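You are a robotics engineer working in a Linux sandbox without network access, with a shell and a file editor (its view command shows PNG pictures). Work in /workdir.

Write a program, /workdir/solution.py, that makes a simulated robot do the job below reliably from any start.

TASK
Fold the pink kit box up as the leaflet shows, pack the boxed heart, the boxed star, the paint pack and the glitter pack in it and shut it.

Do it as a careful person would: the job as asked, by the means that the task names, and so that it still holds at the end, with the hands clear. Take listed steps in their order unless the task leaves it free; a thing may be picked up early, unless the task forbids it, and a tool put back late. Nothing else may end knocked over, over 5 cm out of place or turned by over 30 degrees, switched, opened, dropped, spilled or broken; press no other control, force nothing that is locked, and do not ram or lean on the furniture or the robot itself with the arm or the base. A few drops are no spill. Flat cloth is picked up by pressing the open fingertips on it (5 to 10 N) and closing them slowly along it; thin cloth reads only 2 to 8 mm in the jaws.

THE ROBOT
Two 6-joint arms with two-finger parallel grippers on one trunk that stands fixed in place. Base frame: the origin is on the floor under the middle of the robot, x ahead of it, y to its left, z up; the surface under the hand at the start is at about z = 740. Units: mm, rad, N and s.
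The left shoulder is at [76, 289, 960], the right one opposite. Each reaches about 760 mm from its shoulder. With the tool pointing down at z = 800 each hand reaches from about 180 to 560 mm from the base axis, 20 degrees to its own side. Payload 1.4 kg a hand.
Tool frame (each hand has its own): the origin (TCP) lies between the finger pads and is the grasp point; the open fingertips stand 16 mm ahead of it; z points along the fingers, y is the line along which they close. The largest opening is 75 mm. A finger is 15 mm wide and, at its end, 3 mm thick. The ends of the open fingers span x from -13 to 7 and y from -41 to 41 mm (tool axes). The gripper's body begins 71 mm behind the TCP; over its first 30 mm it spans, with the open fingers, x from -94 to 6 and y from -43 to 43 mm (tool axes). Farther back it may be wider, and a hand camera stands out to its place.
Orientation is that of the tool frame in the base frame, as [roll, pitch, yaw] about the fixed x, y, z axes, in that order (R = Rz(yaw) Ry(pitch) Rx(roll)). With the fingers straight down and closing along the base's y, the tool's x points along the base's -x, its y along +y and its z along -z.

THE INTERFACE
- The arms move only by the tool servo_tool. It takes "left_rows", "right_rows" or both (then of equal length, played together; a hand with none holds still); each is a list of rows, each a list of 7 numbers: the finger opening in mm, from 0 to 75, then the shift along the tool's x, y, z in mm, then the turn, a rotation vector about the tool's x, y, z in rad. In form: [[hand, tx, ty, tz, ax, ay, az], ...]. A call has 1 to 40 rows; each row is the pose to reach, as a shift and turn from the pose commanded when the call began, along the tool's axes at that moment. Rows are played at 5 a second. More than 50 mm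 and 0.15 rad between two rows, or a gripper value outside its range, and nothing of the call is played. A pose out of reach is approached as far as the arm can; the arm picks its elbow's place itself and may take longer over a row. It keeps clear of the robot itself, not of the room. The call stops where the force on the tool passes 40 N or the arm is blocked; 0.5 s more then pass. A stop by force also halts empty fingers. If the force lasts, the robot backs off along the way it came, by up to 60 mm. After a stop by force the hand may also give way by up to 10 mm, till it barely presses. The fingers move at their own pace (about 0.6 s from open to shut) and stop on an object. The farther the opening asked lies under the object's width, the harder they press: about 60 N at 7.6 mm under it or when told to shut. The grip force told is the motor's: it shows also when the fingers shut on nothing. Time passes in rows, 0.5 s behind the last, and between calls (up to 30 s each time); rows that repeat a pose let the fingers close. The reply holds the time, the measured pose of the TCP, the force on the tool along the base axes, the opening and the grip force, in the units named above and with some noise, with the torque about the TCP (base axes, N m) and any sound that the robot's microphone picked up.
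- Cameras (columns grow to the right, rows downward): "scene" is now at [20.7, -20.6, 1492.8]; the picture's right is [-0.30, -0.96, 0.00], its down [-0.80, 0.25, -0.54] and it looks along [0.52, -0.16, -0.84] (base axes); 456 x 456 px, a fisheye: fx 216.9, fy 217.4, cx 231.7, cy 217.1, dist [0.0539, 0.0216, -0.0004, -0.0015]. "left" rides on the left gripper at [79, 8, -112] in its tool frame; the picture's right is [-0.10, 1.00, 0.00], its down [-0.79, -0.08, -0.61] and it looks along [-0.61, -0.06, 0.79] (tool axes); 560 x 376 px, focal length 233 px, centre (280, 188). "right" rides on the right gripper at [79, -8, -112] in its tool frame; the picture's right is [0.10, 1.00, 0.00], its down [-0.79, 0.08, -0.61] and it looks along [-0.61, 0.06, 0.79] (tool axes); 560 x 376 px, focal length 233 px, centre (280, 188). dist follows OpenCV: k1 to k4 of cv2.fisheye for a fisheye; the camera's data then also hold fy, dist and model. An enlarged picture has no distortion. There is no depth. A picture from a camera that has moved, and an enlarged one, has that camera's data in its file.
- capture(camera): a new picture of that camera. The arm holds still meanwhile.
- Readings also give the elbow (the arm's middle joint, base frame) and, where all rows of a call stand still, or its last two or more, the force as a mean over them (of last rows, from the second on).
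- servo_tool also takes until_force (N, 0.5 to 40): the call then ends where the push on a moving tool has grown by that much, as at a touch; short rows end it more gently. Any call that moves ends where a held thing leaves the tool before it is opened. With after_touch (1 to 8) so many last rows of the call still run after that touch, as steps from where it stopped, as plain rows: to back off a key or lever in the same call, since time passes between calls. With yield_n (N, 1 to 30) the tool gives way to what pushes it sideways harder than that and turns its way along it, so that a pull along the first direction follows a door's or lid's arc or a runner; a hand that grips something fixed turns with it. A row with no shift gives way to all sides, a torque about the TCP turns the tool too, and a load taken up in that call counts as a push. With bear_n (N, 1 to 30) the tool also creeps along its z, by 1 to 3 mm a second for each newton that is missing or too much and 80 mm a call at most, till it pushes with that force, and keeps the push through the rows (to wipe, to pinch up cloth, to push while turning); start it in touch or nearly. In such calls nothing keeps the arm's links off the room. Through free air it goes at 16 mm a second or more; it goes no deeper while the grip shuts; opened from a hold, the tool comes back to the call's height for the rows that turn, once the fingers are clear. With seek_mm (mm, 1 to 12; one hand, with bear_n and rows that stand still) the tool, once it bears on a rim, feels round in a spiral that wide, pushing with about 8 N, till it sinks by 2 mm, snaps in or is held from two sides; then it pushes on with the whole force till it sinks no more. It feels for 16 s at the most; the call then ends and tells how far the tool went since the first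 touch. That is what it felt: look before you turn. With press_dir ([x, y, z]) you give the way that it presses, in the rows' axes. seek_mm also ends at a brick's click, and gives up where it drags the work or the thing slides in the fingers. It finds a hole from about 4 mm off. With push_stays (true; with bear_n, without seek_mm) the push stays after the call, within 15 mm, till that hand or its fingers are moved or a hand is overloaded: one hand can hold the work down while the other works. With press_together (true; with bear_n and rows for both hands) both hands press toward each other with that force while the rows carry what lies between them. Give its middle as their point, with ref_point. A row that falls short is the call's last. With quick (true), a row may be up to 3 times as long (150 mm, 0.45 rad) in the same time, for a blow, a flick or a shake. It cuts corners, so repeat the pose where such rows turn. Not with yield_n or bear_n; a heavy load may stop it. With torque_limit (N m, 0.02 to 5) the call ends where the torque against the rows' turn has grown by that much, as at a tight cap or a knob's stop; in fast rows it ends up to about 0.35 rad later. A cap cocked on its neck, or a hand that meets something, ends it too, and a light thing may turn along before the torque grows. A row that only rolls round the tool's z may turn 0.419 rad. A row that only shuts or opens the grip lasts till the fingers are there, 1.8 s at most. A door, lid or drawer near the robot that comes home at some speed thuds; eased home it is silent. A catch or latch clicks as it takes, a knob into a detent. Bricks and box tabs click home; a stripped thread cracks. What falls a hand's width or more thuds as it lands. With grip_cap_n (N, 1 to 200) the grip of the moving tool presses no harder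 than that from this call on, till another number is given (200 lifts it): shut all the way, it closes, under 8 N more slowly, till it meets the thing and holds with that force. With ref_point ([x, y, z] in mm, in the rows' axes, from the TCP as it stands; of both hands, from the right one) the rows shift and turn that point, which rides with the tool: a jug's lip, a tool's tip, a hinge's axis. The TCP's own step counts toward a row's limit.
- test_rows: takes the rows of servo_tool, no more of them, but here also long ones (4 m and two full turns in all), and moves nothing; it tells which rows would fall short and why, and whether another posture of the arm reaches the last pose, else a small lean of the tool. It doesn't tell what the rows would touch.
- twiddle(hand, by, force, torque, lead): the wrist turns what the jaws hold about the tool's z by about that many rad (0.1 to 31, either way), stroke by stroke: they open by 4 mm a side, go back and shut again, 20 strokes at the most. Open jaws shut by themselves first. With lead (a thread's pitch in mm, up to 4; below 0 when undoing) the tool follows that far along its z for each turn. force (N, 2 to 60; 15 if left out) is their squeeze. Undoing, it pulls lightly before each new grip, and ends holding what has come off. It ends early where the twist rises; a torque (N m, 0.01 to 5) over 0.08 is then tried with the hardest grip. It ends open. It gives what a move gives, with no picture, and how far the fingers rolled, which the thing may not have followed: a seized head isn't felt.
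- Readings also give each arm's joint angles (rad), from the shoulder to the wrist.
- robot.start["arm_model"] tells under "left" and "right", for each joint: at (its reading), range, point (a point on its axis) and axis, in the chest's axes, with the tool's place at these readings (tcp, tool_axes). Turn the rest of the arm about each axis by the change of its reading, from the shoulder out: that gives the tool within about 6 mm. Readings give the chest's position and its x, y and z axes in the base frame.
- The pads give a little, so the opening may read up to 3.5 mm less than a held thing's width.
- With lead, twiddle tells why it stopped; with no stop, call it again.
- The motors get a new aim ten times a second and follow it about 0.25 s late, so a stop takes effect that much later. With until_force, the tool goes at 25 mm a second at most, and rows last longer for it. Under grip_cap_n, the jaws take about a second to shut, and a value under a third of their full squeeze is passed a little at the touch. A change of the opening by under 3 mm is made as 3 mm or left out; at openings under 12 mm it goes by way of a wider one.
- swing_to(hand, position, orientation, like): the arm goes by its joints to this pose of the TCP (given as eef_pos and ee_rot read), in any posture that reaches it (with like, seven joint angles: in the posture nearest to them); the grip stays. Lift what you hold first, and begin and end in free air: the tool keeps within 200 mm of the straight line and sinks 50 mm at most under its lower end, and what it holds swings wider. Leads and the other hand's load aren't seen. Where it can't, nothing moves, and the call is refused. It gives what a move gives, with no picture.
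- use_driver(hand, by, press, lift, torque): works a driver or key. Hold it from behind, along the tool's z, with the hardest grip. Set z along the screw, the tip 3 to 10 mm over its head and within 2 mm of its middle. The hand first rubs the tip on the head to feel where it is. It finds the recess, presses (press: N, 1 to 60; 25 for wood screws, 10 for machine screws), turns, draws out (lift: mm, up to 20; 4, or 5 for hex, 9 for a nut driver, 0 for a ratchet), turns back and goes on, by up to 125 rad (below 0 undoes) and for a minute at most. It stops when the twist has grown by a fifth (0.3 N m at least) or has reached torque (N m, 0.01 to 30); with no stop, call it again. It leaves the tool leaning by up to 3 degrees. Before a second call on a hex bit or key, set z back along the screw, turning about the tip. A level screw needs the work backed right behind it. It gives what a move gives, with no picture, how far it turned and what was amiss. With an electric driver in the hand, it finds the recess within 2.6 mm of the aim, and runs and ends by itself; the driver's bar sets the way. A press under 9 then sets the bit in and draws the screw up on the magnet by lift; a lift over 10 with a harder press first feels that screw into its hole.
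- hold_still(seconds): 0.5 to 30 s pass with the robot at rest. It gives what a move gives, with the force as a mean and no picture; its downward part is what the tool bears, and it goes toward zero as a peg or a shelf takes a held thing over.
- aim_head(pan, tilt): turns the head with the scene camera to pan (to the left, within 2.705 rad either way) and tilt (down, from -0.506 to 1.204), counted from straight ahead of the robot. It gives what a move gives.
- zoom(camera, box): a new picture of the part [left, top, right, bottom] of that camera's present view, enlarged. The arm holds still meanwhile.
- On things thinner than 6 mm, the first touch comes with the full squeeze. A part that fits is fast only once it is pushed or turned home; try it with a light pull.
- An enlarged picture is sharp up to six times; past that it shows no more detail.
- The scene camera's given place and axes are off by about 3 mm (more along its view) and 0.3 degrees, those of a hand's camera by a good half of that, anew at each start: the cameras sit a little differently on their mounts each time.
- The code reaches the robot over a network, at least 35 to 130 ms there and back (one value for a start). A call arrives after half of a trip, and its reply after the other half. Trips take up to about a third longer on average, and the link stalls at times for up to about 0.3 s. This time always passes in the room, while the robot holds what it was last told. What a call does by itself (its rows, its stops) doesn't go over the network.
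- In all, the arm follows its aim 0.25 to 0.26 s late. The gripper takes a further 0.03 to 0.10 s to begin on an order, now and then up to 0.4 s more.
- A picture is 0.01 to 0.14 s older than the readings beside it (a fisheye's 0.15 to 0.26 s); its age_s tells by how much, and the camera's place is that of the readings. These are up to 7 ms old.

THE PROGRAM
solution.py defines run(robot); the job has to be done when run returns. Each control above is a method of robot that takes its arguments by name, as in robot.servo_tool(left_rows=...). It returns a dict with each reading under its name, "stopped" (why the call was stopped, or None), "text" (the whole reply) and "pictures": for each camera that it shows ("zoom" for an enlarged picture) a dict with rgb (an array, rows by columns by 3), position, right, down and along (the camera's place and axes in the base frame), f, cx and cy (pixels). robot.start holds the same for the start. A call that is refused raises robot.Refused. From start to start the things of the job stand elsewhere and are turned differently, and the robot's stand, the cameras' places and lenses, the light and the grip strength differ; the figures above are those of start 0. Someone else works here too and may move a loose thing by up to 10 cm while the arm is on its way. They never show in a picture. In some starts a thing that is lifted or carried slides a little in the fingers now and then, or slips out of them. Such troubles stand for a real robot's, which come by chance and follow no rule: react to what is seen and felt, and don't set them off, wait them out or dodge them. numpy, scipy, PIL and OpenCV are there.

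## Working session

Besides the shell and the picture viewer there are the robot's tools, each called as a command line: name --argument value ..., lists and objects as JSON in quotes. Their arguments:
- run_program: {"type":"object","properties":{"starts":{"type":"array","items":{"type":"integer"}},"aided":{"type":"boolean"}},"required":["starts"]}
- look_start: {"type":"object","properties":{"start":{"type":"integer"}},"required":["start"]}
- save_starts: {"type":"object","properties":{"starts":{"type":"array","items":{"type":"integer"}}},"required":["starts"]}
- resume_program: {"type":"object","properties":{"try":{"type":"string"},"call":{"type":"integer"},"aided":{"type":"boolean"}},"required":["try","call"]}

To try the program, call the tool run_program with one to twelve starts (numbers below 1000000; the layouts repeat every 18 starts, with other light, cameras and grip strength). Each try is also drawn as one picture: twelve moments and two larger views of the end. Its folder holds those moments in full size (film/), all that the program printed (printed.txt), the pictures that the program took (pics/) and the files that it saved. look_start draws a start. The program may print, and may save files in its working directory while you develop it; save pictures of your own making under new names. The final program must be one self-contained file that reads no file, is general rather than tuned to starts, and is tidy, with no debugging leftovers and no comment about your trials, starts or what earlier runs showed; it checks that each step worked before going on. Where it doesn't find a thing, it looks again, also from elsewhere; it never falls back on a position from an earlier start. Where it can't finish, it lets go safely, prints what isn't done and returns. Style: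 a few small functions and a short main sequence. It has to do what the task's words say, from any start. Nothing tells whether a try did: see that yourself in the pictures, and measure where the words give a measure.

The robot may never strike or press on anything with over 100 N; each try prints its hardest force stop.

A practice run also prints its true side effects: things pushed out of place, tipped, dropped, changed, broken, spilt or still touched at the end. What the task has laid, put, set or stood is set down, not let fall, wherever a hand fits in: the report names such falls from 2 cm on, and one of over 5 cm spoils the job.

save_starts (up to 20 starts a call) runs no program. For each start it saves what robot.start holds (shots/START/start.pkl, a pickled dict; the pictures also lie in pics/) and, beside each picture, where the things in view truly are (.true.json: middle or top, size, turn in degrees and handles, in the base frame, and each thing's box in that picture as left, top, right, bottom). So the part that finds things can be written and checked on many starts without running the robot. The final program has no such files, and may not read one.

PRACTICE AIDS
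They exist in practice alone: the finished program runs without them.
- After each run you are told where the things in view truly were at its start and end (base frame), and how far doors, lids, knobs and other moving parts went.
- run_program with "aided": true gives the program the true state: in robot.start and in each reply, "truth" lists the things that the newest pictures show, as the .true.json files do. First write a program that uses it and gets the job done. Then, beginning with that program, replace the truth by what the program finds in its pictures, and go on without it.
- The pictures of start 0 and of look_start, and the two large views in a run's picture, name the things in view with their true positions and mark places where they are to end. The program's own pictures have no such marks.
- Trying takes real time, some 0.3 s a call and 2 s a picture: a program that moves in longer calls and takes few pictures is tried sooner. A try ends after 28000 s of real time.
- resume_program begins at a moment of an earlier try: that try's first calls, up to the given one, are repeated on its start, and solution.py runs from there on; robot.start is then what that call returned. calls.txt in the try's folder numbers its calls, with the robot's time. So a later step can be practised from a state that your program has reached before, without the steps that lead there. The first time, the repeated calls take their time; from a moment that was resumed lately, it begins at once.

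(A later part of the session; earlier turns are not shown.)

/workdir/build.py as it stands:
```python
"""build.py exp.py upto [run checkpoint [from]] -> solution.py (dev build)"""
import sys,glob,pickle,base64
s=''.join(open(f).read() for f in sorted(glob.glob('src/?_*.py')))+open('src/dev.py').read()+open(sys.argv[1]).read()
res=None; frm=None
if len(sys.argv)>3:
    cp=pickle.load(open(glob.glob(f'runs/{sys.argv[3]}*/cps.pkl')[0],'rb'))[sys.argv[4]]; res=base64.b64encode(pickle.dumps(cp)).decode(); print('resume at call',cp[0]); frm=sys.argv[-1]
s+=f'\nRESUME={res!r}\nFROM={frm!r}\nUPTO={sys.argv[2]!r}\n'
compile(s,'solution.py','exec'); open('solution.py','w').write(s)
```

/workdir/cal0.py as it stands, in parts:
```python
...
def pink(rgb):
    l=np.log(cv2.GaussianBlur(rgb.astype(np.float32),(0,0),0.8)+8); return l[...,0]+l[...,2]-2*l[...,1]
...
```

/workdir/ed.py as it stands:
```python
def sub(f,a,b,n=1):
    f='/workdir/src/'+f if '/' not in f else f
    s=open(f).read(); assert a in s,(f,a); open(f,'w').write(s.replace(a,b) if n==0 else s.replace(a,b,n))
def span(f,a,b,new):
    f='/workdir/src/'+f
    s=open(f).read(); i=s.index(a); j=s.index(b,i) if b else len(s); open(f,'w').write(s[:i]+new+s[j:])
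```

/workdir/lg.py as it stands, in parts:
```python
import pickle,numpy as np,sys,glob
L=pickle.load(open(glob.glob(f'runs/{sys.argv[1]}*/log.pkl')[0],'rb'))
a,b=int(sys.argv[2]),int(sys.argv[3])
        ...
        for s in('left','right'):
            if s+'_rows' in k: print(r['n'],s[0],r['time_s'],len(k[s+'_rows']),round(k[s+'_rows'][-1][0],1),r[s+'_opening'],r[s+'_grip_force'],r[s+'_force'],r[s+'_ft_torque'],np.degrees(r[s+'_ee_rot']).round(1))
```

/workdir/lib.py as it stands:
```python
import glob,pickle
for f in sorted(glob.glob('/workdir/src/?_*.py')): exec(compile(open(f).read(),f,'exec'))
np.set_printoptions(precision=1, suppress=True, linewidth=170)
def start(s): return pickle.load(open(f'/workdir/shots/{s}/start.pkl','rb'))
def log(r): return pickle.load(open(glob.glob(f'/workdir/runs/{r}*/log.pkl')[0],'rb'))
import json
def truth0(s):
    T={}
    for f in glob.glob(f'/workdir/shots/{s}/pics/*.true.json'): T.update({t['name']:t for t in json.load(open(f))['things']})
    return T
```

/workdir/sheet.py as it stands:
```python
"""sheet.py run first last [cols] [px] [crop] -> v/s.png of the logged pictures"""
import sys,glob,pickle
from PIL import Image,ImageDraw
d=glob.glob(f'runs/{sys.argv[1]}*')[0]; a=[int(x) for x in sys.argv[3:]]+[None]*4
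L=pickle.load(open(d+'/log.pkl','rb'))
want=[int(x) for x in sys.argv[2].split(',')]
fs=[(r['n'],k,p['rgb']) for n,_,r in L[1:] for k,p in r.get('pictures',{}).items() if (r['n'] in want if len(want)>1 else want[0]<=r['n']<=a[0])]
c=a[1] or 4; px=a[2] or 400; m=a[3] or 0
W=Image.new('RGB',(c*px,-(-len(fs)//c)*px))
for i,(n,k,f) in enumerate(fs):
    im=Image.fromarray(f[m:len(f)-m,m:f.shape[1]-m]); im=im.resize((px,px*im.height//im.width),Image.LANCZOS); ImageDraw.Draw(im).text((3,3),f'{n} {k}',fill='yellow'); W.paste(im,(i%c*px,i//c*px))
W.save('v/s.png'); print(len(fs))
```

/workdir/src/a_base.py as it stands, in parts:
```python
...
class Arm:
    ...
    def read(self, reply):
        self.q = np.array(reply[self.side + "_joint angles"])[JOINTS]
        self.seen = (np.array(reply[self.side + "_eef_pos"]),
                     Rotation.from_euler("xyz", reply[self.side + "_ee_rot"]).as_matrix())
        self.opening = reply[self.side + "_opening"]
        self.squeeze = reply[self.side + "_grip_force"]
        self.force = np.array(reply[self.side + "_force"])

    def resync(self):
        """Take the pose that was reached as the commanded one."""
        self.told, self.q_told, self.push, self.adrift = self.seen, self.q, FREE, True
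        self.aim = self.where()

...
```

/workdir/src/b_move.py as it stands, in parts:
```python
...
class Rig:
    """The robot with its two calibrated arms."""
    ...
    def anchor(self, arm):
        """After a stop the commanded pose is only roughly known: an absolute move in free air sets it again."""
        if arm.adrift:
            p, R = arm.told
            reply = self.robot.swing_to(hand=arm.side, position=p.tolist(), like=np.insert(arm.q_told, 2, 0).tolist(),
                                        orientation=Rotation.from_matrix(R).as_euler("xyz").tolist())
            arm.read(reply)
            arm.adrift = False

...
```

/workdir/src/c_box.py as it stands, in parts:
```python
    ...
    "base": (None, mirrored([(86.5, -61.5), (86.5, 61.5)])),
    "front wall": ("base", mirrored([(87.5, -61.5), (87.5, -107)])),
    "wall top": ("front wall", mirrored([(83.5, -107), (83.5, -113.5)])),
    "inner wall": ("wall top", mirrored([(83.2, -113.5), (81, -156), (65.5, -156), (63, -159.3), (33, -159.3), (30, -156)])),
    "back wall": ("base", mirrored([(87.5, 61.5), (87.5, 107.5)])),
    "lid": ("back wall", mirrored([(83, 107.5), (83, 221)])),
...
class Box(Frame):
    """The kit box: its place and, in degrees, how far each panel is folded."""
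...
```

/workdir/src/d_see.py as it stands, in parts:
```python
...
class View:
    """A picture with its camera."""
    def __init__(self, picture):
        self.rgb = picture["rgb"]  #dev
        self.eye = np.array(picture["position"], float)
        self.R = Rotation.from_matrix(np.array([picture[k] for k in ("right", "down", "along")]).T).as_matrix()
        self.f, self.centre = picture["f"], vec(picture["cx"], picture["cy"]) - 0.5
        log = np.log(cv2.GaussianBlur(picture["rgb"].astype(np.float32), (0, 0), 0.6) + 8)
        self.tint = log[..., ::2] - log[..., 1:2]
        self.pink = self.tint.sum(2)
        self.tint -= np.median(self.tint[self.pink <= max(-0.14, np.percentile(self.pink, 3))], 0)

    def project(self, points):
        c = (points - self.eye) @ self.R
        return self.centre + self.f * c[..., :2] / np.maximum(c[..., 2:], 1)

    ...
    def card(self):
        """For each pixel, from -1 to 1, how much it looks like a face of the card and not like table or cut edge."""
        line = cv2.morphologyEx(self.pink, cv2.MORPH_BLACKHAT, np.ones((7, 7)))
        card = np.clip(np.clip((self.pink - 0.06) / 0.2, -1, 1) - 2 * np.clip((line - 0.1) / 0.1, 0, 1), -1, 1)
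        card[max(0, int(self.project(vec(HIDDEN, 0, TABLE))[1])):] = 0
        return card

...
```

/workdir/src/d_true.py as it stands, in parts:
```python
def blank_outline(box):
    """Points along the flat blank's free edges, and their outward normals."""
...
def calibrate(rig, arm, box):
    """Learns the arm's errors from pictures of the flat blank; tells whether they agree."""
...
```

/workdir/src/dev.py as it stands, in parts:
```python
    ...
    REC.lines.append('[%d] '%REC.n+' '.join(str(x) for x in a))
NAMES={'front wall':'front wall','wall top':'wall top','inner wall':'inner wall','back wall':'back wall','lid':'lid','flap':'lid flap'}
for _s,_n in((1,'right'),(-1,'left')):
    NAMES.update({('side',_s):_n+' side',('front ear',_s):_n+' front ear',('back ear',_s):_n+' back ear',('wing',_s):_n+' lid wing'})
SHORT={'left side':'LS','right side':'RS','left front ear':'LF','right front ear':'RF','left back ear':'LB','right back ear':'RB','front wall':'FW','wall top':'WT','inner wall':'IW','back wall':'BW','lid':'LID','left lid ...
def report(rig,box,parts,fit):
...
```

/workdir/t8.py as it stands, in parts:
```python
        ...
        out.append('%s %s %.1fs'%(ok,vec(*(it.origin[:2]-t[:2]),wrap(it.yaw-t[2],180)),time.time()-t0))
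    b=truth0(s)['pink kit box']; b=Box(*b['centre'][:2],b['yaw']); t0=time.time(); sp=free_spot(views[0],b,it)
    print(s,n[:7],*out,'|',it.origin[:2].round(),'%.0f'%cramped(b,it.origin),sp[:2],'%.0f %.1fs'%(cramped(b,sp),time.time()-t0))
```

```bash
cd /workdir; cat lg.py; cat > lg2.py <<'E'
"""lg2.py run a b side -> readings + truth of folds"""
import sys,glob,pickle,numpy as np
np.set_printoptions(precision=1,suppress=True,linewidth=200)
L=pickle.load(open(glob.glob(f'runs/{sys.argv[1]}*/log.pkl')[0],'rb')); a,b=int(sys.argv[2]),int(sys.argv[3]); s=sys.argv[4]
S={'left side':'LS','right side':'RS','left front ear':'LF','right front ear':'RF','left back ear':'LB','right back ear':'RB','front wall':'FW','wall top':'WT','inner wall':'IW','back wall':'BW','lid':'LID','left lid wing':'LW','right lid wing':'RW','lid flap':'FL'}
W=sys.argv[5].split(',') if len(sys.argv)>5 else list(S.values())
for n,k,r in L[1:]:
    if a<=r['n']<=b:
        T={t['name'].replace('pink kit box ',''):t for t in r.get('truth') or []}
        tr=' '.join('%s%.0f'%(S[x],T[x]['now']) for x in S if x in T and S[x] in W)
        if 'pink kit box' in T: tr+=' box %s'%np.array(T['pink kit box']['centre'])
        rows=k.get(s+'_rows')
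        print(r['n'],n,{a:b for a,b in k.items() if 'rows' not in a and a not in('box','like','position','orientation')},(len(rows),np.array(rows[-1][:4])) if rows else '',
          *(['t%.1f'%r['time_s'],np.array(r[s+'_eef_pos']),'F',np.array(r[s+'_force']),'o',r[s+'_opening'],'g',r[s+'_grip_force']] if s+'_force' in r else []),tr,(r.get('stopped') or '')[:60],'CLICK' if 'click' in r['text'] else '')
E
for x in "0 250 266" "3 241 256" "8 247 261" "9 233 240" "11 185 200"; do set -- $x; echo "-- $1"; python3 lg2.py 045_start$1/ $2 $3 left FW,WT,IW 2>&1 || python3 lg2.py 045_start$1 $2 $3 left FW,WT,IW; done 2>&1 | cut -c1-220; ls runs | grep 045
```

```text
import pickle,numpy as np,sys,glob
L=pickle.load(open(glob.glob(f'runs/{sys.argv[1]}*/log.pkl')[0],'rb'))
a,b=int(sys.argv[2]),int(sys.argv[3])
for n,k,r in L[1:]:
    if n=='servo_tool' and a<=r['n']<=b:
        for s in('left','right'):
            if s+'_rows' in k: print(r['n'],s[0],r['time_s'],len(k[s+'_rows']),round(k[s+'_rows'][-1][0],1),r[s+'_opening'],r[s+'_grip_force'],r[s+'_force'],r[s+'_ft_torque'],np.degrees(r[s+'_ee_rot']).round(1))
-- 0
Traceback (most recent call last):
  File "/workdir/lg2.py", line 4, in <module>
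    L=pickle.load(open(glob.glob(f'runs/{sys.argv[1]}*/log.pkl')[0],'rb')); a,b=int(sys.argv[2]),int(sys.argv[3]); s=sys.argv[4]
                       ~~~~~~~~~~~~~~~~~~~~~~~~~~~~~~~~~~~~~~~~~^^^
IndexError: list index out of range
250 servo_tool {} (11, array([ 20.4,  -7.5, -12.5,  10.9])) t598.0 [382.7  43.8 779.1] F [ 0.3 -0.3  1.1] o 27.5 g 2.4 FW88 WT97 IW47 box [378.  -4. 741.] stopped in row 8 (left hand): the held thing left the tool;  
251 servo_tool {} (9, array([20.4,  1.2,  8.2, 19. ])) t600.4 [383.   44.7 770. ] F [-2.3  2.   4.2] o 22.1 g 14.4 FW89 WT97 IW62 box [378.  -4. 741.]  
252 zoom {'camera': 'scene'}  FW89 WT97 IW62 box [378.  -4. 741.]  
253 servo_tool {'grip_cap_n': 25} (1, array([  0. ,  -3. ,   1.4, -12.3])) t601.8 [384.3  47.3 771. ] F [ 2.1 -1.1 -0.8] o 21.1 g 21.3 FW89 WT92 IW68 box [378.  -4. 741.]  
254 servo_tool {} (8, array([ 0. , 23.9, 28. , 72.9])) t604.5 [382.7  48.3 766.2] F [-1.   1.1 27.7] o 20.7 g 23.4 FW89 WT91 IW69 box [378.  -4. 741.]  
255 servo_tool {} (4, array([ 0. ,  6.7,  6. , 17.2])) t605.9 [379.8  50.1 760.7] F [-0.2  0.3 34. ] o 20.4 g 21.7 FW89 WT91 IW70 box [378.  -4. 741.]  
256 servo_tool {} (3, array([0. , 3.5, 2.9, 8.6])) t607.2 [380.9  46.9 769.8] F [-0.1  2.   8.2] o 19.0 g 13.4 FW88 WT86 IW78 box [376.  -4. 741.] stopped in row 3 (left hand): the arm was blocked; the comma 
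257 servo_tool {'grip_cap_n': 200} (4, array([39. ,  0.3,  0.3,  0.1])) t608.9 [378.4  52.4 762. ] F [-1.   0.7  0.3] o 38.8 g 0.1 FW90 WT77 IW102 box [376.  -4. 741.]  
258 servo_tool {'grip_cap_n': 200}  t610.5 [378.4  52.4 762. ] F [-1.2  0.5  0.8] o 38.8 g 0.0 FW90 WT78 IW101 box [379.  -6. 741.]  
259 servo_tool {} (13, array([  39. ,  122.5,  281.8, -240.2])) t613.9 [283.3 348.8 987. ] F [ 0.3 -1.   0. ] o 38.8 g 0.1 FW90 WT78 IW101 box [379.  -6. 742.]  
260 swing_to {'hand': 'left'}  t614.7 [283.7 351.5 993.6] F [-2.4 -0.3 -2.2] o 38.8 g 0.0 FW90 WT78 box [379.  -6. 742.]  
261 swing_to {'hand': 'right'}  t615.5 [284.  351.4 993.6] F [-0.2 -0.5 -0.3] o 38.8 g 0.1 FW90 WT78 box [379.  -6. 742.]  
262 zoom {'camera': 'scene'}  FW90 WT78 box [379.  -6. 742.]  
263 servo_tool {} (16, array([   0. ,  -82.7, -299.6,  182.3])) t622.2 [381.3  49.3 827.1] F [0.6 0.3 0.2] o 0.0 g 46.2 FW90 WT78 IW101 box [379.  -6. 742.]  
264 servo_tool {} (1, array([0. , 0.3, 0.1, 8. ])) t623.0 [381.   49.4 818.5] F [ 0.4 -0.9  0.8] o 0.0 g 46.0 FW90 WT78 IW101 box [379.  -6. 742.]  
265 servo_tool {} (2, array([ 0. ,  0.6, -0.2,  9.1])) t624.0 [381.2  49.8 808.6] F [-1.  -0.1  0. ] o 0.0 g 46.0 FW90 WT78 IW101 box [379.  -6. 742.]  
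266 servo_tool {} (9, array([  0. ,  14.9, -42.4,  75.5])) t626.4 [376.5  49.9 799.1] F [-0.6  0.8 28. ] o 0.0 g 46.0 FW90 WT89 IW90 box [379.  -6. 742.]  CLICK
-- 3
Traceback (most recent call last):
  File "/workdir/lg2.py", line 4, in <module>
    L=pickle.load(open(glob.glob(f'runs/{sys.argv[1]}*/log.pkl')[0],'rb')); a,b=int(sys.argv[2]),int(sys.argv[3]); s=sys.argv[4]
                       ~~~~~~~~~~~~~~~~~~~~~~~~~~~~~~~~~~~~~~~~~^^^
IndexError: list index out of range
241 servo_tool {} (11, array([ 20.4,  -9.5, -13.4,   7.8])) t579.8 [384.4  51.8 769.5] F [-2.   1.4  4.1] o 21.6 g 6.3 FW89 WT93 IW66 box [379.  -2. 741.]  
242 zoom {'camera': 'scene'}  FW89 WT93 IW66 box [379.  -2. 741.]  
243 servo_tool {'grip_cap_n': 25} (1, array([  0. ,  -2.7,   1.6, -12.3])) t581.2 [385.5  54.1 770.5] F [ 1.1  0.7 -0.1] o 18.7 g 21.0 FW89 WT85 IW79 box [379.  -2. 741.]  
244 servo_tool {} (8, array([ 0. , 24.3, 27.3, 74.1])) t583.5 [382.9  56.8 766. ] F [ 0.2 -0.5 28.2] o 17.6 g 22.7 FW89 WT82 IW83 box [379.  -2. 741.]  
245 servo_tool {} (4, array([ 0. ,  6.8,  5.8, 17.5])) t584.9 [380.9  58.1 761.8] F [ 0.  -0.8 34.4] o 17.6 g 21.7 FW89 WT82 IW84 box [379.  -2. 741.]  
246 servo_tool {} (3, array([0. , 3.5, 2.8, 8.7])) t586.1 [382.   54.9 770.5] F [ 1.1 -0.9  0.9] o 15.5 g 10.9 FW89 WT77 IW92 box [378.  -2. 742.] stopped in row 3 (left hand): the arm was blocked; the comma 
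247 servo_tool {'grip_cap_n': 200} (4, array([35.5, -0. ,  0. , -0.1])) t587.7 [383.9  56.6 768.9] F [-0.4  0.4  1.1] o 35.6 g 0.1 FW90 WT70 IW108 box [379.  -2. 742.]  
248 servo_tool {'grip_cap_n': 200}  t589.3 [383.9  56.6 768.8] F [0.3 0.7 1.4] o 35.6 g 0.0 FW90 WT70 IW108 box [379.  -3. 741.]  
249 servo_tool {} (13, array([  35.5,  118.2,  282.3, -228.2])) t592.7 [288.9 347.5 991.5] F [ 2.3 -0.1 -0.1] o 35.6 g 0.0 FW50 WT50 IW60 box [375.  11. 742.]  
250 swing_to {'hand': 'left'}  t593.5 [288.  348.9 993.2] F [ 2.7 -0.3  0.9] o 35.6 g 0.1 FW50 WT50 IW60 box [375.  11. 742.]  
251 swing_to {'hand': 'right'}  t594.3 [287.9 348.9 993.2] F [ 0.6 -0.7  0.4] o 35.6 g 0.1 FW50 WT50 IW60 box [375.  11. 742.]  
252 zoom {'camera': 'scene'}  FW50 WT50 IW60 box [375.  11. 742.]  
253 servo_tool {} (15, array([   0. ,  -96.8, -275.2,  172.5])) t601.1 [379.9  71.3 826.1] F [-2.8  1.8  1.3] o 0.0 g 42.8 FW50 WT50 IW60 box [375.  11. 742.]  
254 servo_tool {} (1, array([0. , 0. , 0.1, 8. ])) t601.9 [379.9  70.9 817.1] F [-0.4 -0.9  1.1] o 0.0 g 42.6 FW50 WT50 IW60 box [375.  11. 742.]  
255 servo_tool {} (2, array([ 0. ,  0.8, -1.9,  8.4])) t602.9 [379.4  70.8 812.6] F [ 1.5 -1.9  2.6] o 0.0 g 42.7 FW50 WT51 IW62 box [375.  11. 742.]  
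256 servo_tool {} (9, array([  0. ,  12.2, -40.6,  72.6])) t605.3 [376.   70.7 799.7] F [ 0.1 -0.6 27.8] o 0.0 g 42.6 FW50 WT48 IW76 box [375.  11. 741.]  
-- 8
Traceback (most recent call last):
  File "/workdir/lg2.py", line 4, in <module>
    L=pickle.load(open(glob.glob(f'runs/{sys.argv[1]}*/log.pkl')[0],'rb')); a,b=int(sys.argv[2]),int(sys.argv[3]); s=sys.argv[4]
                       ~~~~~~~~~~~~~~~~~~~~~~~~~~~~~~~~~~~~~~~~~^^^
IndexError: list index out of range
247 servo_tool {} (11, array([ 20.4,  -7.1, -14.2,  13.5])) t594.7 [374.3  44.4 770.2] F [-1.8  1.3  3.7] o 21.9 g 14.7 FW89 WT96 IW63 box [374.  -1. 741.]  
248 zoom {'camera': 'scene'}  FW89 WT96 IW63 box [374.  -1. 741.]  
249 servo_tool {'grip_cap_n': 25} (1, array([  0. ,  -2.9,   0.7, -11.8])) t596.3 [375.4  45.5 771.2] F [ 4.9 -1.4 -0.9] o 21.2 g 21.6 FW89 WT93 IW66 box [374.  -1. 741.]  
250 servo_tool {} (8, array([ 0. , 20.8, 33.1, 67.5])) t598.6 [373.4  48.3 765.4] F [ 0.4 -1.1 25.6] o 20.2 g 21.1 FW89 WT90 IW71 box [374.  -1. 741.]  
251 servo_tool {} (4, array([ 0. ,  6. ,  7.2, 15.9])) t600.6 [371.3  49.8 760.3] F [ 0.2  0.2 31.7] o 20.1 g 21.3 FW89 WT89 IW72 box [374.  -1. 741.]  
252 servo_tool {} (3, array([0. , 3.1, 3.6, 7.9])) t601.9 [370.9  49.7 759.4] F [-2.4  1.1 34. ] o 19.9 g 21.1 FW89 WT89 IW73 box [374.  -1. 741.]  
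253 zoom {'camera': 'scene'}  FW89 WT89 IW73 box [374.  -1. 741.]  
254 servo_tool {'grip_cap_n': 200} (14, array([  24. ,  -21.8,  -25.1, -161.2])) t605.8 [372.7  52.4 832.9] F [ 0.1  0.3 -2.1] o 23.5 g 0.0 FW90 WT78 IW100 box [374.  -1. 741.]  
255 servo_tool {}  t608.1 [372.3  52.3 832.7] F [ 0.7  0.4 -2. ] o 23.5 g 0.0 FW90 WT79 IW100 box [374.  -1. 741.]  
256 servo_tool {} (11, array([  24. ,   79.7,  292.7, -176.4])) t611.1 [282.5 352.2 994.9] F [ 0.4  0.3 -1.1] o 23.5 g 0.0 FW90 WT79 IW100 box [374.  -1. 741.]  
257 zoom {'camera': 'scene'}  FW90 WT79 IW100 box [374.  -1. 741.]  
258 servo_tool {} (15, array([   0. ,  -63.4, -296.7,  186.1])) t616.9 [368.2  50.  826.5] F [ 0.3 -0.3  1.2] o 0.0 g 44.2 FW90 WT79 IW100 box [374.  -1. 741.]  
259 servo_tool {} (1, array([0. , 0.5, 0. , 8.1])) t617.7 [368.4  50.5 817.7] F [0.3 1.1 1.3] o 0.0 g 43.8 FW90 WT79 IW100 box [374.  -1. 741.]  
260 servo_tool {} (1, array([ 0. ,  1.1, -0.1,  7.9])) t618.6 [367.   51.2 809.6] F [ 0.4 -0.2 -0.2] o 0.0 g 44.0 FW90 WT79 IW100 box [374.  -1. 741.]  
261 servo_tool {} (9, array([  0. ,  18.2, -35.6,  71.5])) t621.3 [363.7  50.3 798.1] F [ 0.5 -0.1 27.3] o 0.0 g 43.5 FW90 WT89 IW90 box [374.  -1. 742.]  CLICK
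-- 9
Traceback (most recent call last):
  File "/workdir/lg2.py", line 4, in <module>
    L=pickle.load(open(glob.glob(f'runs/{sys.argv[1]}*/log.pkl')[0],'rb')); a,b=int(sys.argv[2]),int(sys.argv[3]); s=sys.argv[4]
                       ~~~~~~~~~~~~~~~~~~~~~~~~~~~~~~~~~~~~~~~~~^^^
IndexError: list index out of range
233 servo_tool {} (11, array([ 20.4,  -8.4, -11.5,   7.5])) t551.6 [381.9  60.9 772.6] F [ 0.8 -2.3 -0.5] o 21.1 g 2.3 FW88 WT82 IW78 box [375.   4. 742.] stopped in row 11 (left hand): the held thing left the tool; 
234 servo_tool {} (6, array([20.4,  1.3,  5.8, 13.3])) t553.9 [382.4  61.5 767.8] F [ 1.  -0.5  2.5] o 20.9 g 1.1 FW88 WT86 IW78 box [375.   4. 741.]  
235 zoom {'camera': 'scene'}  FW88 WT86 IW78 box [375.   4. 741.]  
236 servo_tool {'grip_cap_n': 25} (1, array([  0. ,  -2.5,   2.1, -12.1])) t555.3 [383.2  64.3 768.4] F [ 3.4 -0.4 -1. ] o 15.6 g 21.2 FW89 WT75 IW95 box [375.   4. 741.]  
237 servo_tool {} (8, array([ 0. , 23. , 23. , 73.7])) t557.6 [381.3  68.9 765.3] F [-0.5 -0.3 28.1] o 9.6 g 22.4 FW90 WT70 IW109 box [375.   4. 741.]  
238 servo_tool {} (4, array([ 0. ,  6.4,  4.8, 17.4])) t559.0 [378.7  70.3 756.2] F [-0.1 -0.1 31.9] o 9.4 g 21.3 FW90 WT81 IW99 box [375.   4. 741.]  CLICK
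239 zoom {'camera': 'scene'}  FW90 WT81 IW99 box [375.   4. 741.]  
240 servo_tool {'grip_cap_n': 200} (13, array([  24. ,  -14.3,   -9.7, -158.4])) t562.5 [380.9  69.5 830.7] F [-0.8  0.4 -1. ] o 24.5 g 0.1 FW89 WT81 IW98 box [375.   4. 741.]  
-- 11
Traceback (most recent call last):
  File "/workdir/lg2.py", line 4, in <module>
    L=pickle.load(open(glob.glob(f'runs/{sys.argv[1]}*/log.pkl')[0],'rb')); a,b=int(sys.argv[2]),int(sys.argv[3]); s=sys.argv[4]
                       ~~~~~~~~~~~~~~~~~~~~~~~~~~~~~~~~~~~~~~~~~^^^
IndexError: list index out of range
185 servo_tool {} (11, array([ 20.4,  -9.2, -13.1,   7.4])) t498.5 [380.6  58.7 774.8] F [-2.5  2.3  4.9] o 20.8 g 4.2 FW89 WT97 IW61 box [376.   1. 741.]  
186 zoom {'camera': 'scene'}  FW89 WT97 IW61 box [376.   1. 741.]  
187 servo_tool {'grip_cap_n': 25} (1, array([  0. ,  -2.2,   1.5, -12.3])) t499.5 [381.6  60.2 775.7] F [ 3.9 -2.7  0.1] o 19.7 g 24.5 FW89 WT94 IW65 box [376.   1. 741.]  
188 servo_tool {} (8, array([ 0. , 20.2, 27.8, 74.1])) t501.8 [378.5  63.8 769.9] F [-1.1  0.6 29.6] o 19.3 g 22.8 FW89 WT93 IW67 box [376.   1. 741.]  
189 servo_tool {} (4, array([ 0. ,  5.8,  5.9, 17.6])) t503.7 [379.   59.7 775.2] F [ 2.1 -2.1  0.1] o 18.5 g 18.7 FW89 WT90 IW71 box [375.   1. 742.] stopped in row 4 (left hand): the arm was blocked; the comma 
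190 servo_tool {'grip_cap_n': 200} (4, array([38.5,  0.3, -0.4,  0.3])) t505.4 [379.6  58.6 774.9] F [ 1.1 -0.5  2.1] o 38.0 g 0.6 FW87 WT75 IW72 box [375.   1. 741.]  
191 servo_tool {'grip_cap_n': 200}  t507.0 [379.9  58.2 774.8] F [ 1.1 -0.8  2.1] o 38.0 g 0.2 FW87 WT76 IW71 box [376.   1. 741.]  
192 servo_tool {} (13, array([  38.5,  110.3,  281.8, -222.9])) t510.4 [278.9 344.6 991.1] F [ 0.  -0.2 -0.7] o 38.0 g 0.0 FW49 WT53 IW45 box [352.  57. 741.]  
193 swing_to {'hand': 'left'}  t511.3 [279.7 346.  994.3] F [ 0.   0.  -0.3] o 38.0 g 0.1 FW49 WT53 IW45 box [352.  57. 741.]  
194 swing_to {'hand': 'right'}  t512.1 [279.7 346.1 994.3] F [-0.9 -0.6 -0.4] o 38.0 g 0.0 FW49 WT53 IW45 box [352.  57. 741.]  
195 zoom {'camera': 'scene'}  FW49 WT53 IW45 box [352.  57. 741.]  
196 zoom {'camera': 'scene'}  FW49 WT53 IW45 box [352.  57. 741.]  
197 servo_tool {} (15, array([   0. ,  -77.7, -221. ,  176. ])) t520.9 [352.3 122.4 826.7] F [0.  0.2 1.5] o 0.0 g 41.2 FW49 WT53 IW45 box [352.  57. 741.]  
198 servo_tool {} (1, array([ 0. , -0.1,  0.4,  8. ])) t521.8 [352.1 122.1 819.4] F [0.1 0.5 1.3] o 0.0 g 41.3 FW47 WT56 IW48 box [352.  57. 741.]  
199 servo_tool {} (2, array([ 0. , -0.3,  1.4,  9.8])) t522.8 [353.3 122.3 812.7] F [-1.7  0.6  3.1] o 0.0 g 41.9 FW43 WT61 IW53 box [352.  57. 742.]  
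200 servo_tool {} (9, array([  0. ,   7.2, -35.8,  60.6])) t525.3 [348.8 121.9 800.2] F [ 1.3 -1.5 30. ] o 0.0 g 41.5 FW44 WT60 IW64 box [352.  57. 741.]  
045_start0
045_start1
045_start11
045_start15
045_start16
045_start3
045_start8
045_start9
```

```bash
cd /workdir; sed -i "s#runs/{sys.argv\[1\]}\*/log.pkl#runs/{sys.argv[1]}/log.pkl#" lg2.py; sed -i "s#glob.glob(f'runs/{sys.argv\[1\]}\*')\[0\]#(glob.glob(f'runs/{sys.argv[1]}')+glob.glob(f'runs/{sys.argv[1]}*'))[0]#" sheet.py; sed -i "s#glob.glob(f'/workdir/runs/{r}\*/log.pkl')\[0\]#(glob.glob(f'/workdir/runs/{r}/log.pkl')+glob.glob(f'/workdir/runs/{r}*/log.pkl'))[0]#" lib.py; sed -i "s#glob.glob(f'runs/{sys.argv\[3\]}\*/cps.pkl')\[0\]#(glob.glob(f'runs/{sys.argv[3]}/cps.pkl')+glob.glob(f'runs/{sys.argv[3]}*/cps.pkl'))[0]#" build.py
python3 sheet.py 045_start16 8 37 4 400
```

```text
15
```

View /workdir/v/s.png

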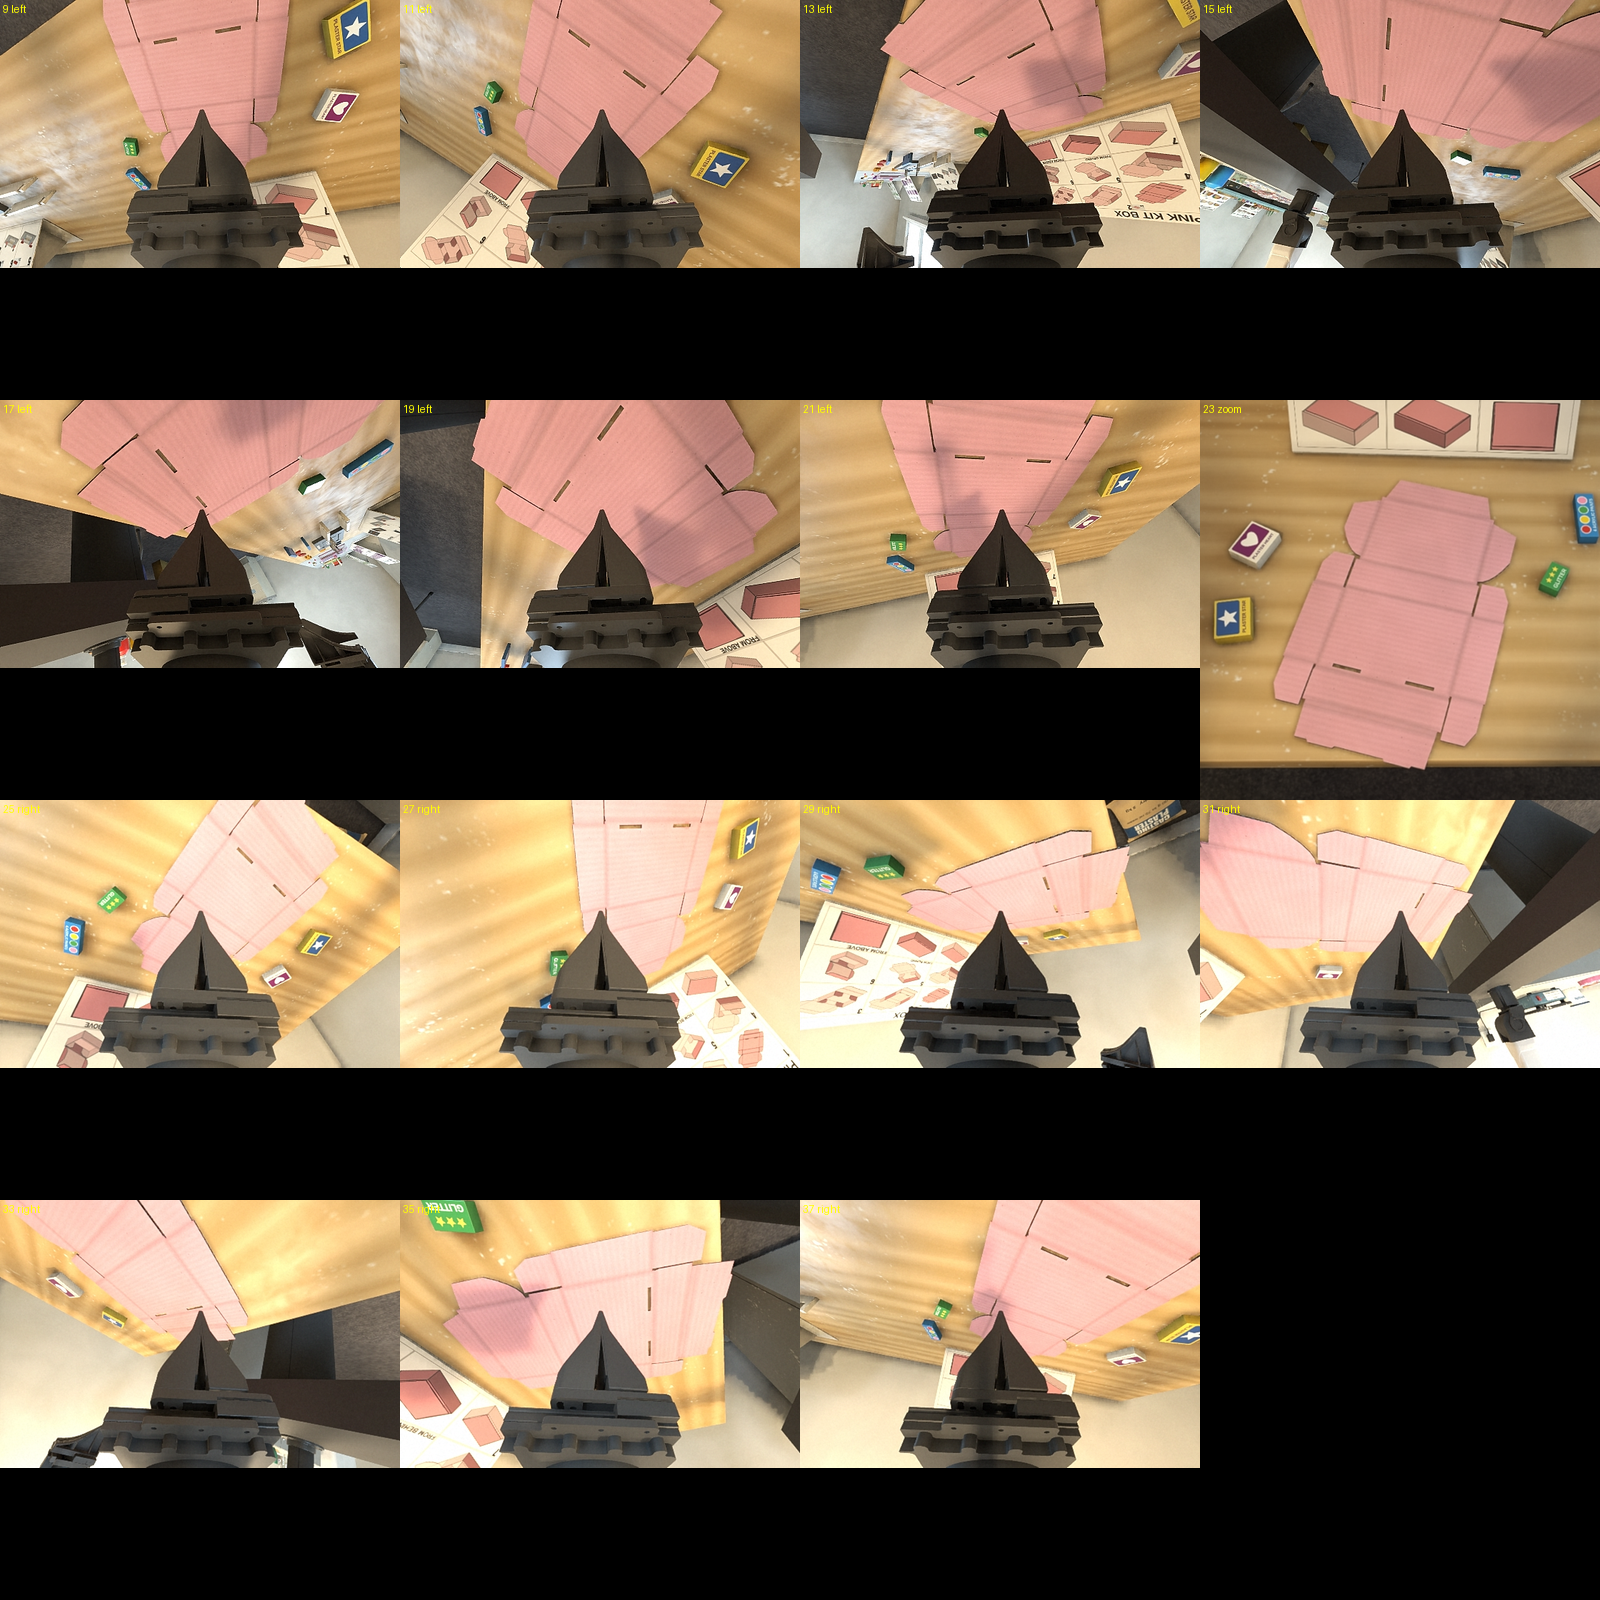

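```bash
cd /workdir; ls shots | tr '\n' ' '; cat > t11.py <<'E'
from lib import *
import sys
# card / wood levels in calibration pictures
for d in sorted(glob.glob('runs/04[345]_*')):
    L=pickle.load(open(d+'/log.pkl','rb')); box=None; out={}
    for n,k,r in L[1:40]:
        if 'fit' in r: box=Box(r['fit']['x'],r['fit']['y'],r['fit']['yaw'])
        for cam,p in r.get('pictures',{}).items():
            if box is None or ('cam' not in r and 'fit' not in r): continue
            v=View(p)
            if 'cam' in r: v.eye,v.R=r['cam']
            P,N=blank_outline(box); a=[]
            for off in(-14,14):
                u=v.project(P+off*N); ok=(u[:,0]>0)&(u[:,0]<v.pink.shape[1]-1)&(u[:,1]>0)&(u[:,1]<(200 if cam!='zoom' else v.pink.shape[0]-1))
                u=u[ok].astype(int); a+= [np.median(v.pink[u[:,1],u[:,0]]),*np.median(p['rgb'][u[:,1],u[:,0]],0)]
            out.setdefault(cam,[]).append(a)
    print(d[5:],*['%s %.2f %s / %.2f %s |'%(c[0],m[0],m[1:4].astype(int),m[4],m[5:].astype(int)) for c in out for m in [np.median(out[c],0)]])
E
python3 t11.py
```

```text
0 1 10 11 12 13 14 15 16 17 2 3 4 5 6 7 8 9 043_start0 z 0.28 [165 112 102] / -0.21 [145 111  64] |
043_start10 z 0.25 [185 131 119] / -0.24 [161 128  76] |
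043_start13 z 0.33 [190 125 117] / -0.16 [162 119  73] |
043_start15 z 0.30 [161 110 101] / -0.21 [148 114  68] |
044_start0 z 0.29 [155 104  95] / -0.20 [136 103  60] |
044_start15 z 0.32 [142  94  88] / -0.20 [129  98  59] |
044_start3 z 0.24 [174 123 111] / -0.26 [153 121  73] |
044_start8 z 0.28 [166 113 102] / -0.22 [144 110  65] |
045_start0 z 0.29 [155 104  96] / -0.20 [137 104  60] | l 0.26 [185 134 127] / -0.21 [166 135  86] | r 0.28 [188 136 128] / -0.20 [167 133  85] |
045_start1 z 0.32 [180 123 117] / -0.18 [160 124  78] | l 0.30 [179 119 109] / -0.15 [160 123  83] | r 0.29 [153 108 103] / -0.20 [150 118  73] |
045_start11 z 0.29 [160 112 106] / -0.21 [137 109  70] | l 0.29 [169 118 111] / -0.18 [145 114  75] | r 0.29 [162 116 110] / -0.19 [141 112  71] |
045_start15 z 0.32 [144  96  88] / -0.20 [129  98  58] | l 0.28 [172 119 110] / -0.20 [152 121  75] | r 0.29 [157 108 101] / -0.20 [149 112  75] |
045_start16 z 0.28 [217 153 145] / -0.22 [192 154  99] | l 0.27 [216 154 138] / -0.19 [192 147  98] | r 0.07 [255 214 193] / -0.30 [254 215 132] |
045_start3 z 0.24 [174 122 111] / -0.26 [153 122  73] | l 0.25 [191 139 127] / -0.21 [173 139  96] | r 0.27 [219 154 142] / -0.21 [190 149  97] |
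045_start8 z 0.28 [166 113 101] / -0.22 [144 110  65] | l 0.29 [194 130 118] / -0.17 [169 130  81] | r 0.25 [178 125 114] / -0.23 [155 125  76] |
045_start9 z 0.34 [154 105 101] / -0.16 [139 106  67] | l 0.32 [157 106 100] / -0.14 [148 112  72] | r 0.29 [208 147 132] / -0.19 [199 150  96] |
```

save_starts --starts '[100,101,102,103,104,105,106,107,108,109,110,111,112,113,114,115,116,117,118,119]'

```text
shots/100: start.pkl, pics/000_scene.true.json, pics/000_right.true.json, pics/000_left.true.json
shots/101: start.pkl, pics/000_scene.true.json, pics/000_right.true.json, pics/000_left.true.json
shots/102: start.pkl, pics/000_scene.true.json, pics/000_right.true.json, pics/000_left.true.json
shots/103: start.pkl, pics/000_scene.true.json, pics/000_right.true.json, pics/000_left.true.json
shots/104: start.pkl, pics/000_scene.true.json, pics/000_right.true.json, pics/000_left.true.json
shots/105: start.pkl, pics/000_scene.true.json, pics/000_right.true.json, pics/000_left.true.json
shots/106: start.pkl, pics/000_scene.true.json, pics/000_right.true.json, pics/000_left.true.json
shots/107: start.pkl, pics/000_scene.true.json, pics/000_right.true.json, pics/000_left.true.json
shots/108: start.pkl, pics/000_scene.true.json, pics/000_right.true.json, pics/000_left.true.json
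shots/109: start.pkl, pics/000_scene.true.json, pics/000_right.true.json, pics/000_left.true.json
shots/110: start.pkl, pics/000_scene.true.json, pics/000_right.true.json, pics/000_left.true.json
shots/111: start.pkl, pics/000_scene.true.json, pics/000_right.true.json, pics/000_left.true.json
shots/112: start.pkl, pics/000_scene.true.json, pics/000_right.true.json, pics/000_left.true.json
shots/113: start.pkl, pics/000_scene.true.json, pics/000_right.true.json, pics/000_left.true.json
shots/114: start.pkl, pics/000_scene.true.json, pics/000_right.true.json, pics/000_left.true.json
shots/115: start.pkl, pics/000_scene.true.json, pics/000_right.true.json, pics/000_left.true.json
shots/116: start.pkl, pics/000_scene.true.json, pics/000_right.true.json, pics/000_left.true.json
shots/117: start.pkl, pics/000_scene.true.json, pics/000_right.true.json, pics/000_left.true.json
shots/118: start.pkl, pics/000_scene.true.json, pics/000_right.true.json, pics/000_left.true.json
shots/119: start.pkl, pics/000_scene.true.json, pics/000_right.true.json, pics/000_left.true.json
```

save_starts --starts '[120,121,122,123,124,125,126,127,128,129,130,131,132,133,134,135,136,137,138,139]'

```text
shots/120: start.pkl, pics/000_scene.true.json, pics/000_right.true.json, pics/000_left.true.json
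shots/121: start.pkl, pics/000_scene.true.json, pics/000_right.true.json, pics/000_left.true.json
shots/122: start.pkl, pics/000_scene.true.json, pics/000_right.true.json, pics/000_left.true.json
shots/123: start.pkl, pics/000_scene.true.json, pics/000_right.true.json, pics/000_left.true.json
shots/124: start.pkl, pics/000_scene.true.json, pics/000_right.true.json, pics/000_left.true.json
shots/125: start.pkl, pics/000_scene.true.json, pics/000_right.true.json, pics/000_left.true.json
shots/126: start.pkl, pics/000_scene.true.json, pics/000_right.true.json, pics/000_left.true.json
shots/127: start.pkl, pics/000_scene.true.json, pics/000_right.true.json, pics/000_left.true.json
shots/128: start.pkl, pics/000_scene.true.json, pics/000_right.true.json, pics/000_left.true.json
shots/129: start.pkl, pics/000_scene.true.json, pics/000_right.true.json, pics/000_left.true.json
shots/130: start.pkl, pics/000_scene.true.json, pics/000_right.true.json, pics/000_left.true.json
shots/131: start.pkl, pics/000_scene.true.json, pics/000_right.true.json, pics/000_left.true.json
shots/132: start.pkl, pics/000_scene.true.json, pics/000_right.true.json, pics/000_left.true.json
shots/133: start.pkl, pics/000_scene.true.json, pics/000_right.true.json, pics/000_left.true.json
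shots/134: start.pkl, pics/000_scene.true.json, pics/000_right.true.json, pics/000_left.true.json
shots/135: start.pkl, pics/000_scene.true.json, pics/000_right.true.json, pics/000_left.true.json
shots/136: start.pkl, pics/000_scene.true.json, pics/000_right.true.json, pics/000_left.true.json
shots/137: start.pkl, pics/000_scene.true.json, pics/000_right.true.json, pics/000_left.true.json
shots/138: start.pkl, pics/000_scene.true.json, pics/000_right.true.json, pics/000_left.true.json
shots/139: start.pkl, pics/000_scene.true.json, pics/000_right.true.json, pics/000_left.true.json
```

```bash
cd /workdir; cat > t12.py <<'E'
from lib import *
from PIL import Image
rows=[]
for s in list(range(18))+list(range(100,140)):
    st=start(s); o=[]
    for cam in('scene','left','right'):
        rgb=st['pictures'][cam]['rgb'].astype(float); lg=np.log(cv2.GaussianBlur(rgb,(0,0),1)+8); pk=lg[...,0]+lg[...,2]-2*lg[...,1]; bg=lg[...,2]-lg[...,1]; rg=lg[...,0]-lg[...,1]
        wood=(bg<-0.25)&(rg>0.05)&(rgb[...,1]>40); card=(pk>0.03)&(rg>0.12)&(rgb[...,1]>40)&(bg>-0.25)
        o.append('%s w%s %.2f c%s %.2f'%(cam[0],np.median(rgb[wood],0).astype(int),np.median(pk[wood]),np.median(rgb[card],0).astype(int) if card.sum()>200 else '-',np.median(pk[card]) if card.sum()>200 else 0))
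        rows.append((np.median(rgb[wood],0)[1],s,cam,o[-1]))
for cam in('scene','left','right'):
    r=sorted(x for x in rows if x[2]==cam)
    for x in r[:3]+r[len(r)//2:len(r)//2+1]+r[-5:]: print(x[1],x[3])
E
python3 t12.py
```

```text
12 s w[132 105  67] -0.18 c[158 110 101] 0.28
104 s w[138 106  67] -0.16 c[171 115 103] 0.29
107 s w[131 106  70] -0.18 c[172 123 117] 0.28
126 s w[155 120  75] -0.19 c[183 127 114] 0.28
110 s w[178 141  88] -0.16 c[213 146 128] 0.24
102 s w[184 148  93] -0.19 c[217 153 140] 0.26
16 s w[183 150  96] -0.20 c[227 163 153] 0.25
136 s w[192 154 100] -0.18 c[231 164 153] 0.28
124 s w[190 156 101] -0.21 c[235 171 160] 0.25
17 l w[142 112  69] -0.21 c[173 119 109] 0.27
131 l w[143 112  67] -0.23 c[167 120 110] 0.25
113 l w[157 116  73] -0.13 c[205 130 114] 0.30
137 l w[177 142  89] -0.20 c[220 154 141] 0.27
105 l w[218 167 103] -0.19 c[203 140 129] 0.28
110 l w[213 167 103] -0.23 c[239 176 160] 0.19
123 l w[215 171 108] -0.21 c[212 151 142] 0.25
117 l w[234 186 117] -0.21 c[253 192 180] 0.18
6 l w[213 187 128] -0.23 c[234 185 192] 0.26
110 r w[137 109  67] -0.22 c[152 107  99] 0.25
121 r w[142 113  73] -0.18 c[177 123 114] 0.29
108 r w[140 115  75] -0.17 c[171 121 116] 0.30
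116 r w[177 138  90] -0.16 c[219 148 139] 0.31
114 r w[197 162 108] -0.19 c[221 160 153] 0.29
115 r w[189 166 115] -0.21 c[211 161 158] 0.26
136 r w[218 175 113] -0.19 c[254 190 179] 0.22
123 r w[219 179 118] -0.20 c[235 173 164] 0.25
16 r w[238 195 127] -0.21 c[255 213 196] 0.08
```

```bash
cd /workdir; python3 - <<'E'
from ed import *
sub('d_see.py','''        log = np.log(cv2.GaussianBlur(picture["rgb"].astype(np.float32), (0, 0), 0.6) + 8)
''','''        rgb = picture["rgb"].astype(np.float32)
        burnt = (rgb[..., 0] > 248) & (rgb[..., 1] < 230)
        rgb[burnt, 0] = np.maximum(255, 1.37 * rgb[burnt, 1])
        log = np.log(cv2.GaussianBlur(rgb, (0, 0), 0.6) + 8)
''')
E
cat > t13.py <<'E'
from lib import *
import sys
def say(*a): print(*a)
class Fake:
    Refused=KeyError
    def __init__(s,L,i): s.L=L; s.i=i; s.start=L[0][2]; s.log=[[0,0,{}]]
    def __getattr__(s,n):
        def f(**k):
            s.i+=1; assert s.L[s.i][0]==n,(s.i,n,s.L[s.i][0]); return s.L[s.i][2]
        return f
for run in sys.argv[1:]:
    L=log(run); f=L[7][2]['fit']; box=Box(f['x'],f['y'],f['yaw'])
    for i,side in((7,0),(23,1))+(((39,1),(55,1)) if '16' in run else ()):
        rig=Rig(Fake(L,i)); arm=rig.arms[side]
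        last=[r for n,k,r in L[:i+1] if 'left_force' in r][-1]; arm.read(last); arm.resync()
        calibrate(rig,arm,box)
E
python3 t13.py 045_start16 045_start15 045_start9
```

```text
Traceback (most recent call last):
  File "/workdir/t13.py", line 16, in <module>
    calibrate(rig,arm,box)
    ~~~~~~~~~^^^^^^^^^^^^^
  File "/workdir/src/d_true.py", line 117, in calibrate
    say(arm.side, np.round(misfit, 1), np.degrees(arm.errors[:6]).round(1), arm.errors[6:].round(1))  #dev
    ^^^
NameError: name 'say' is not defined
```

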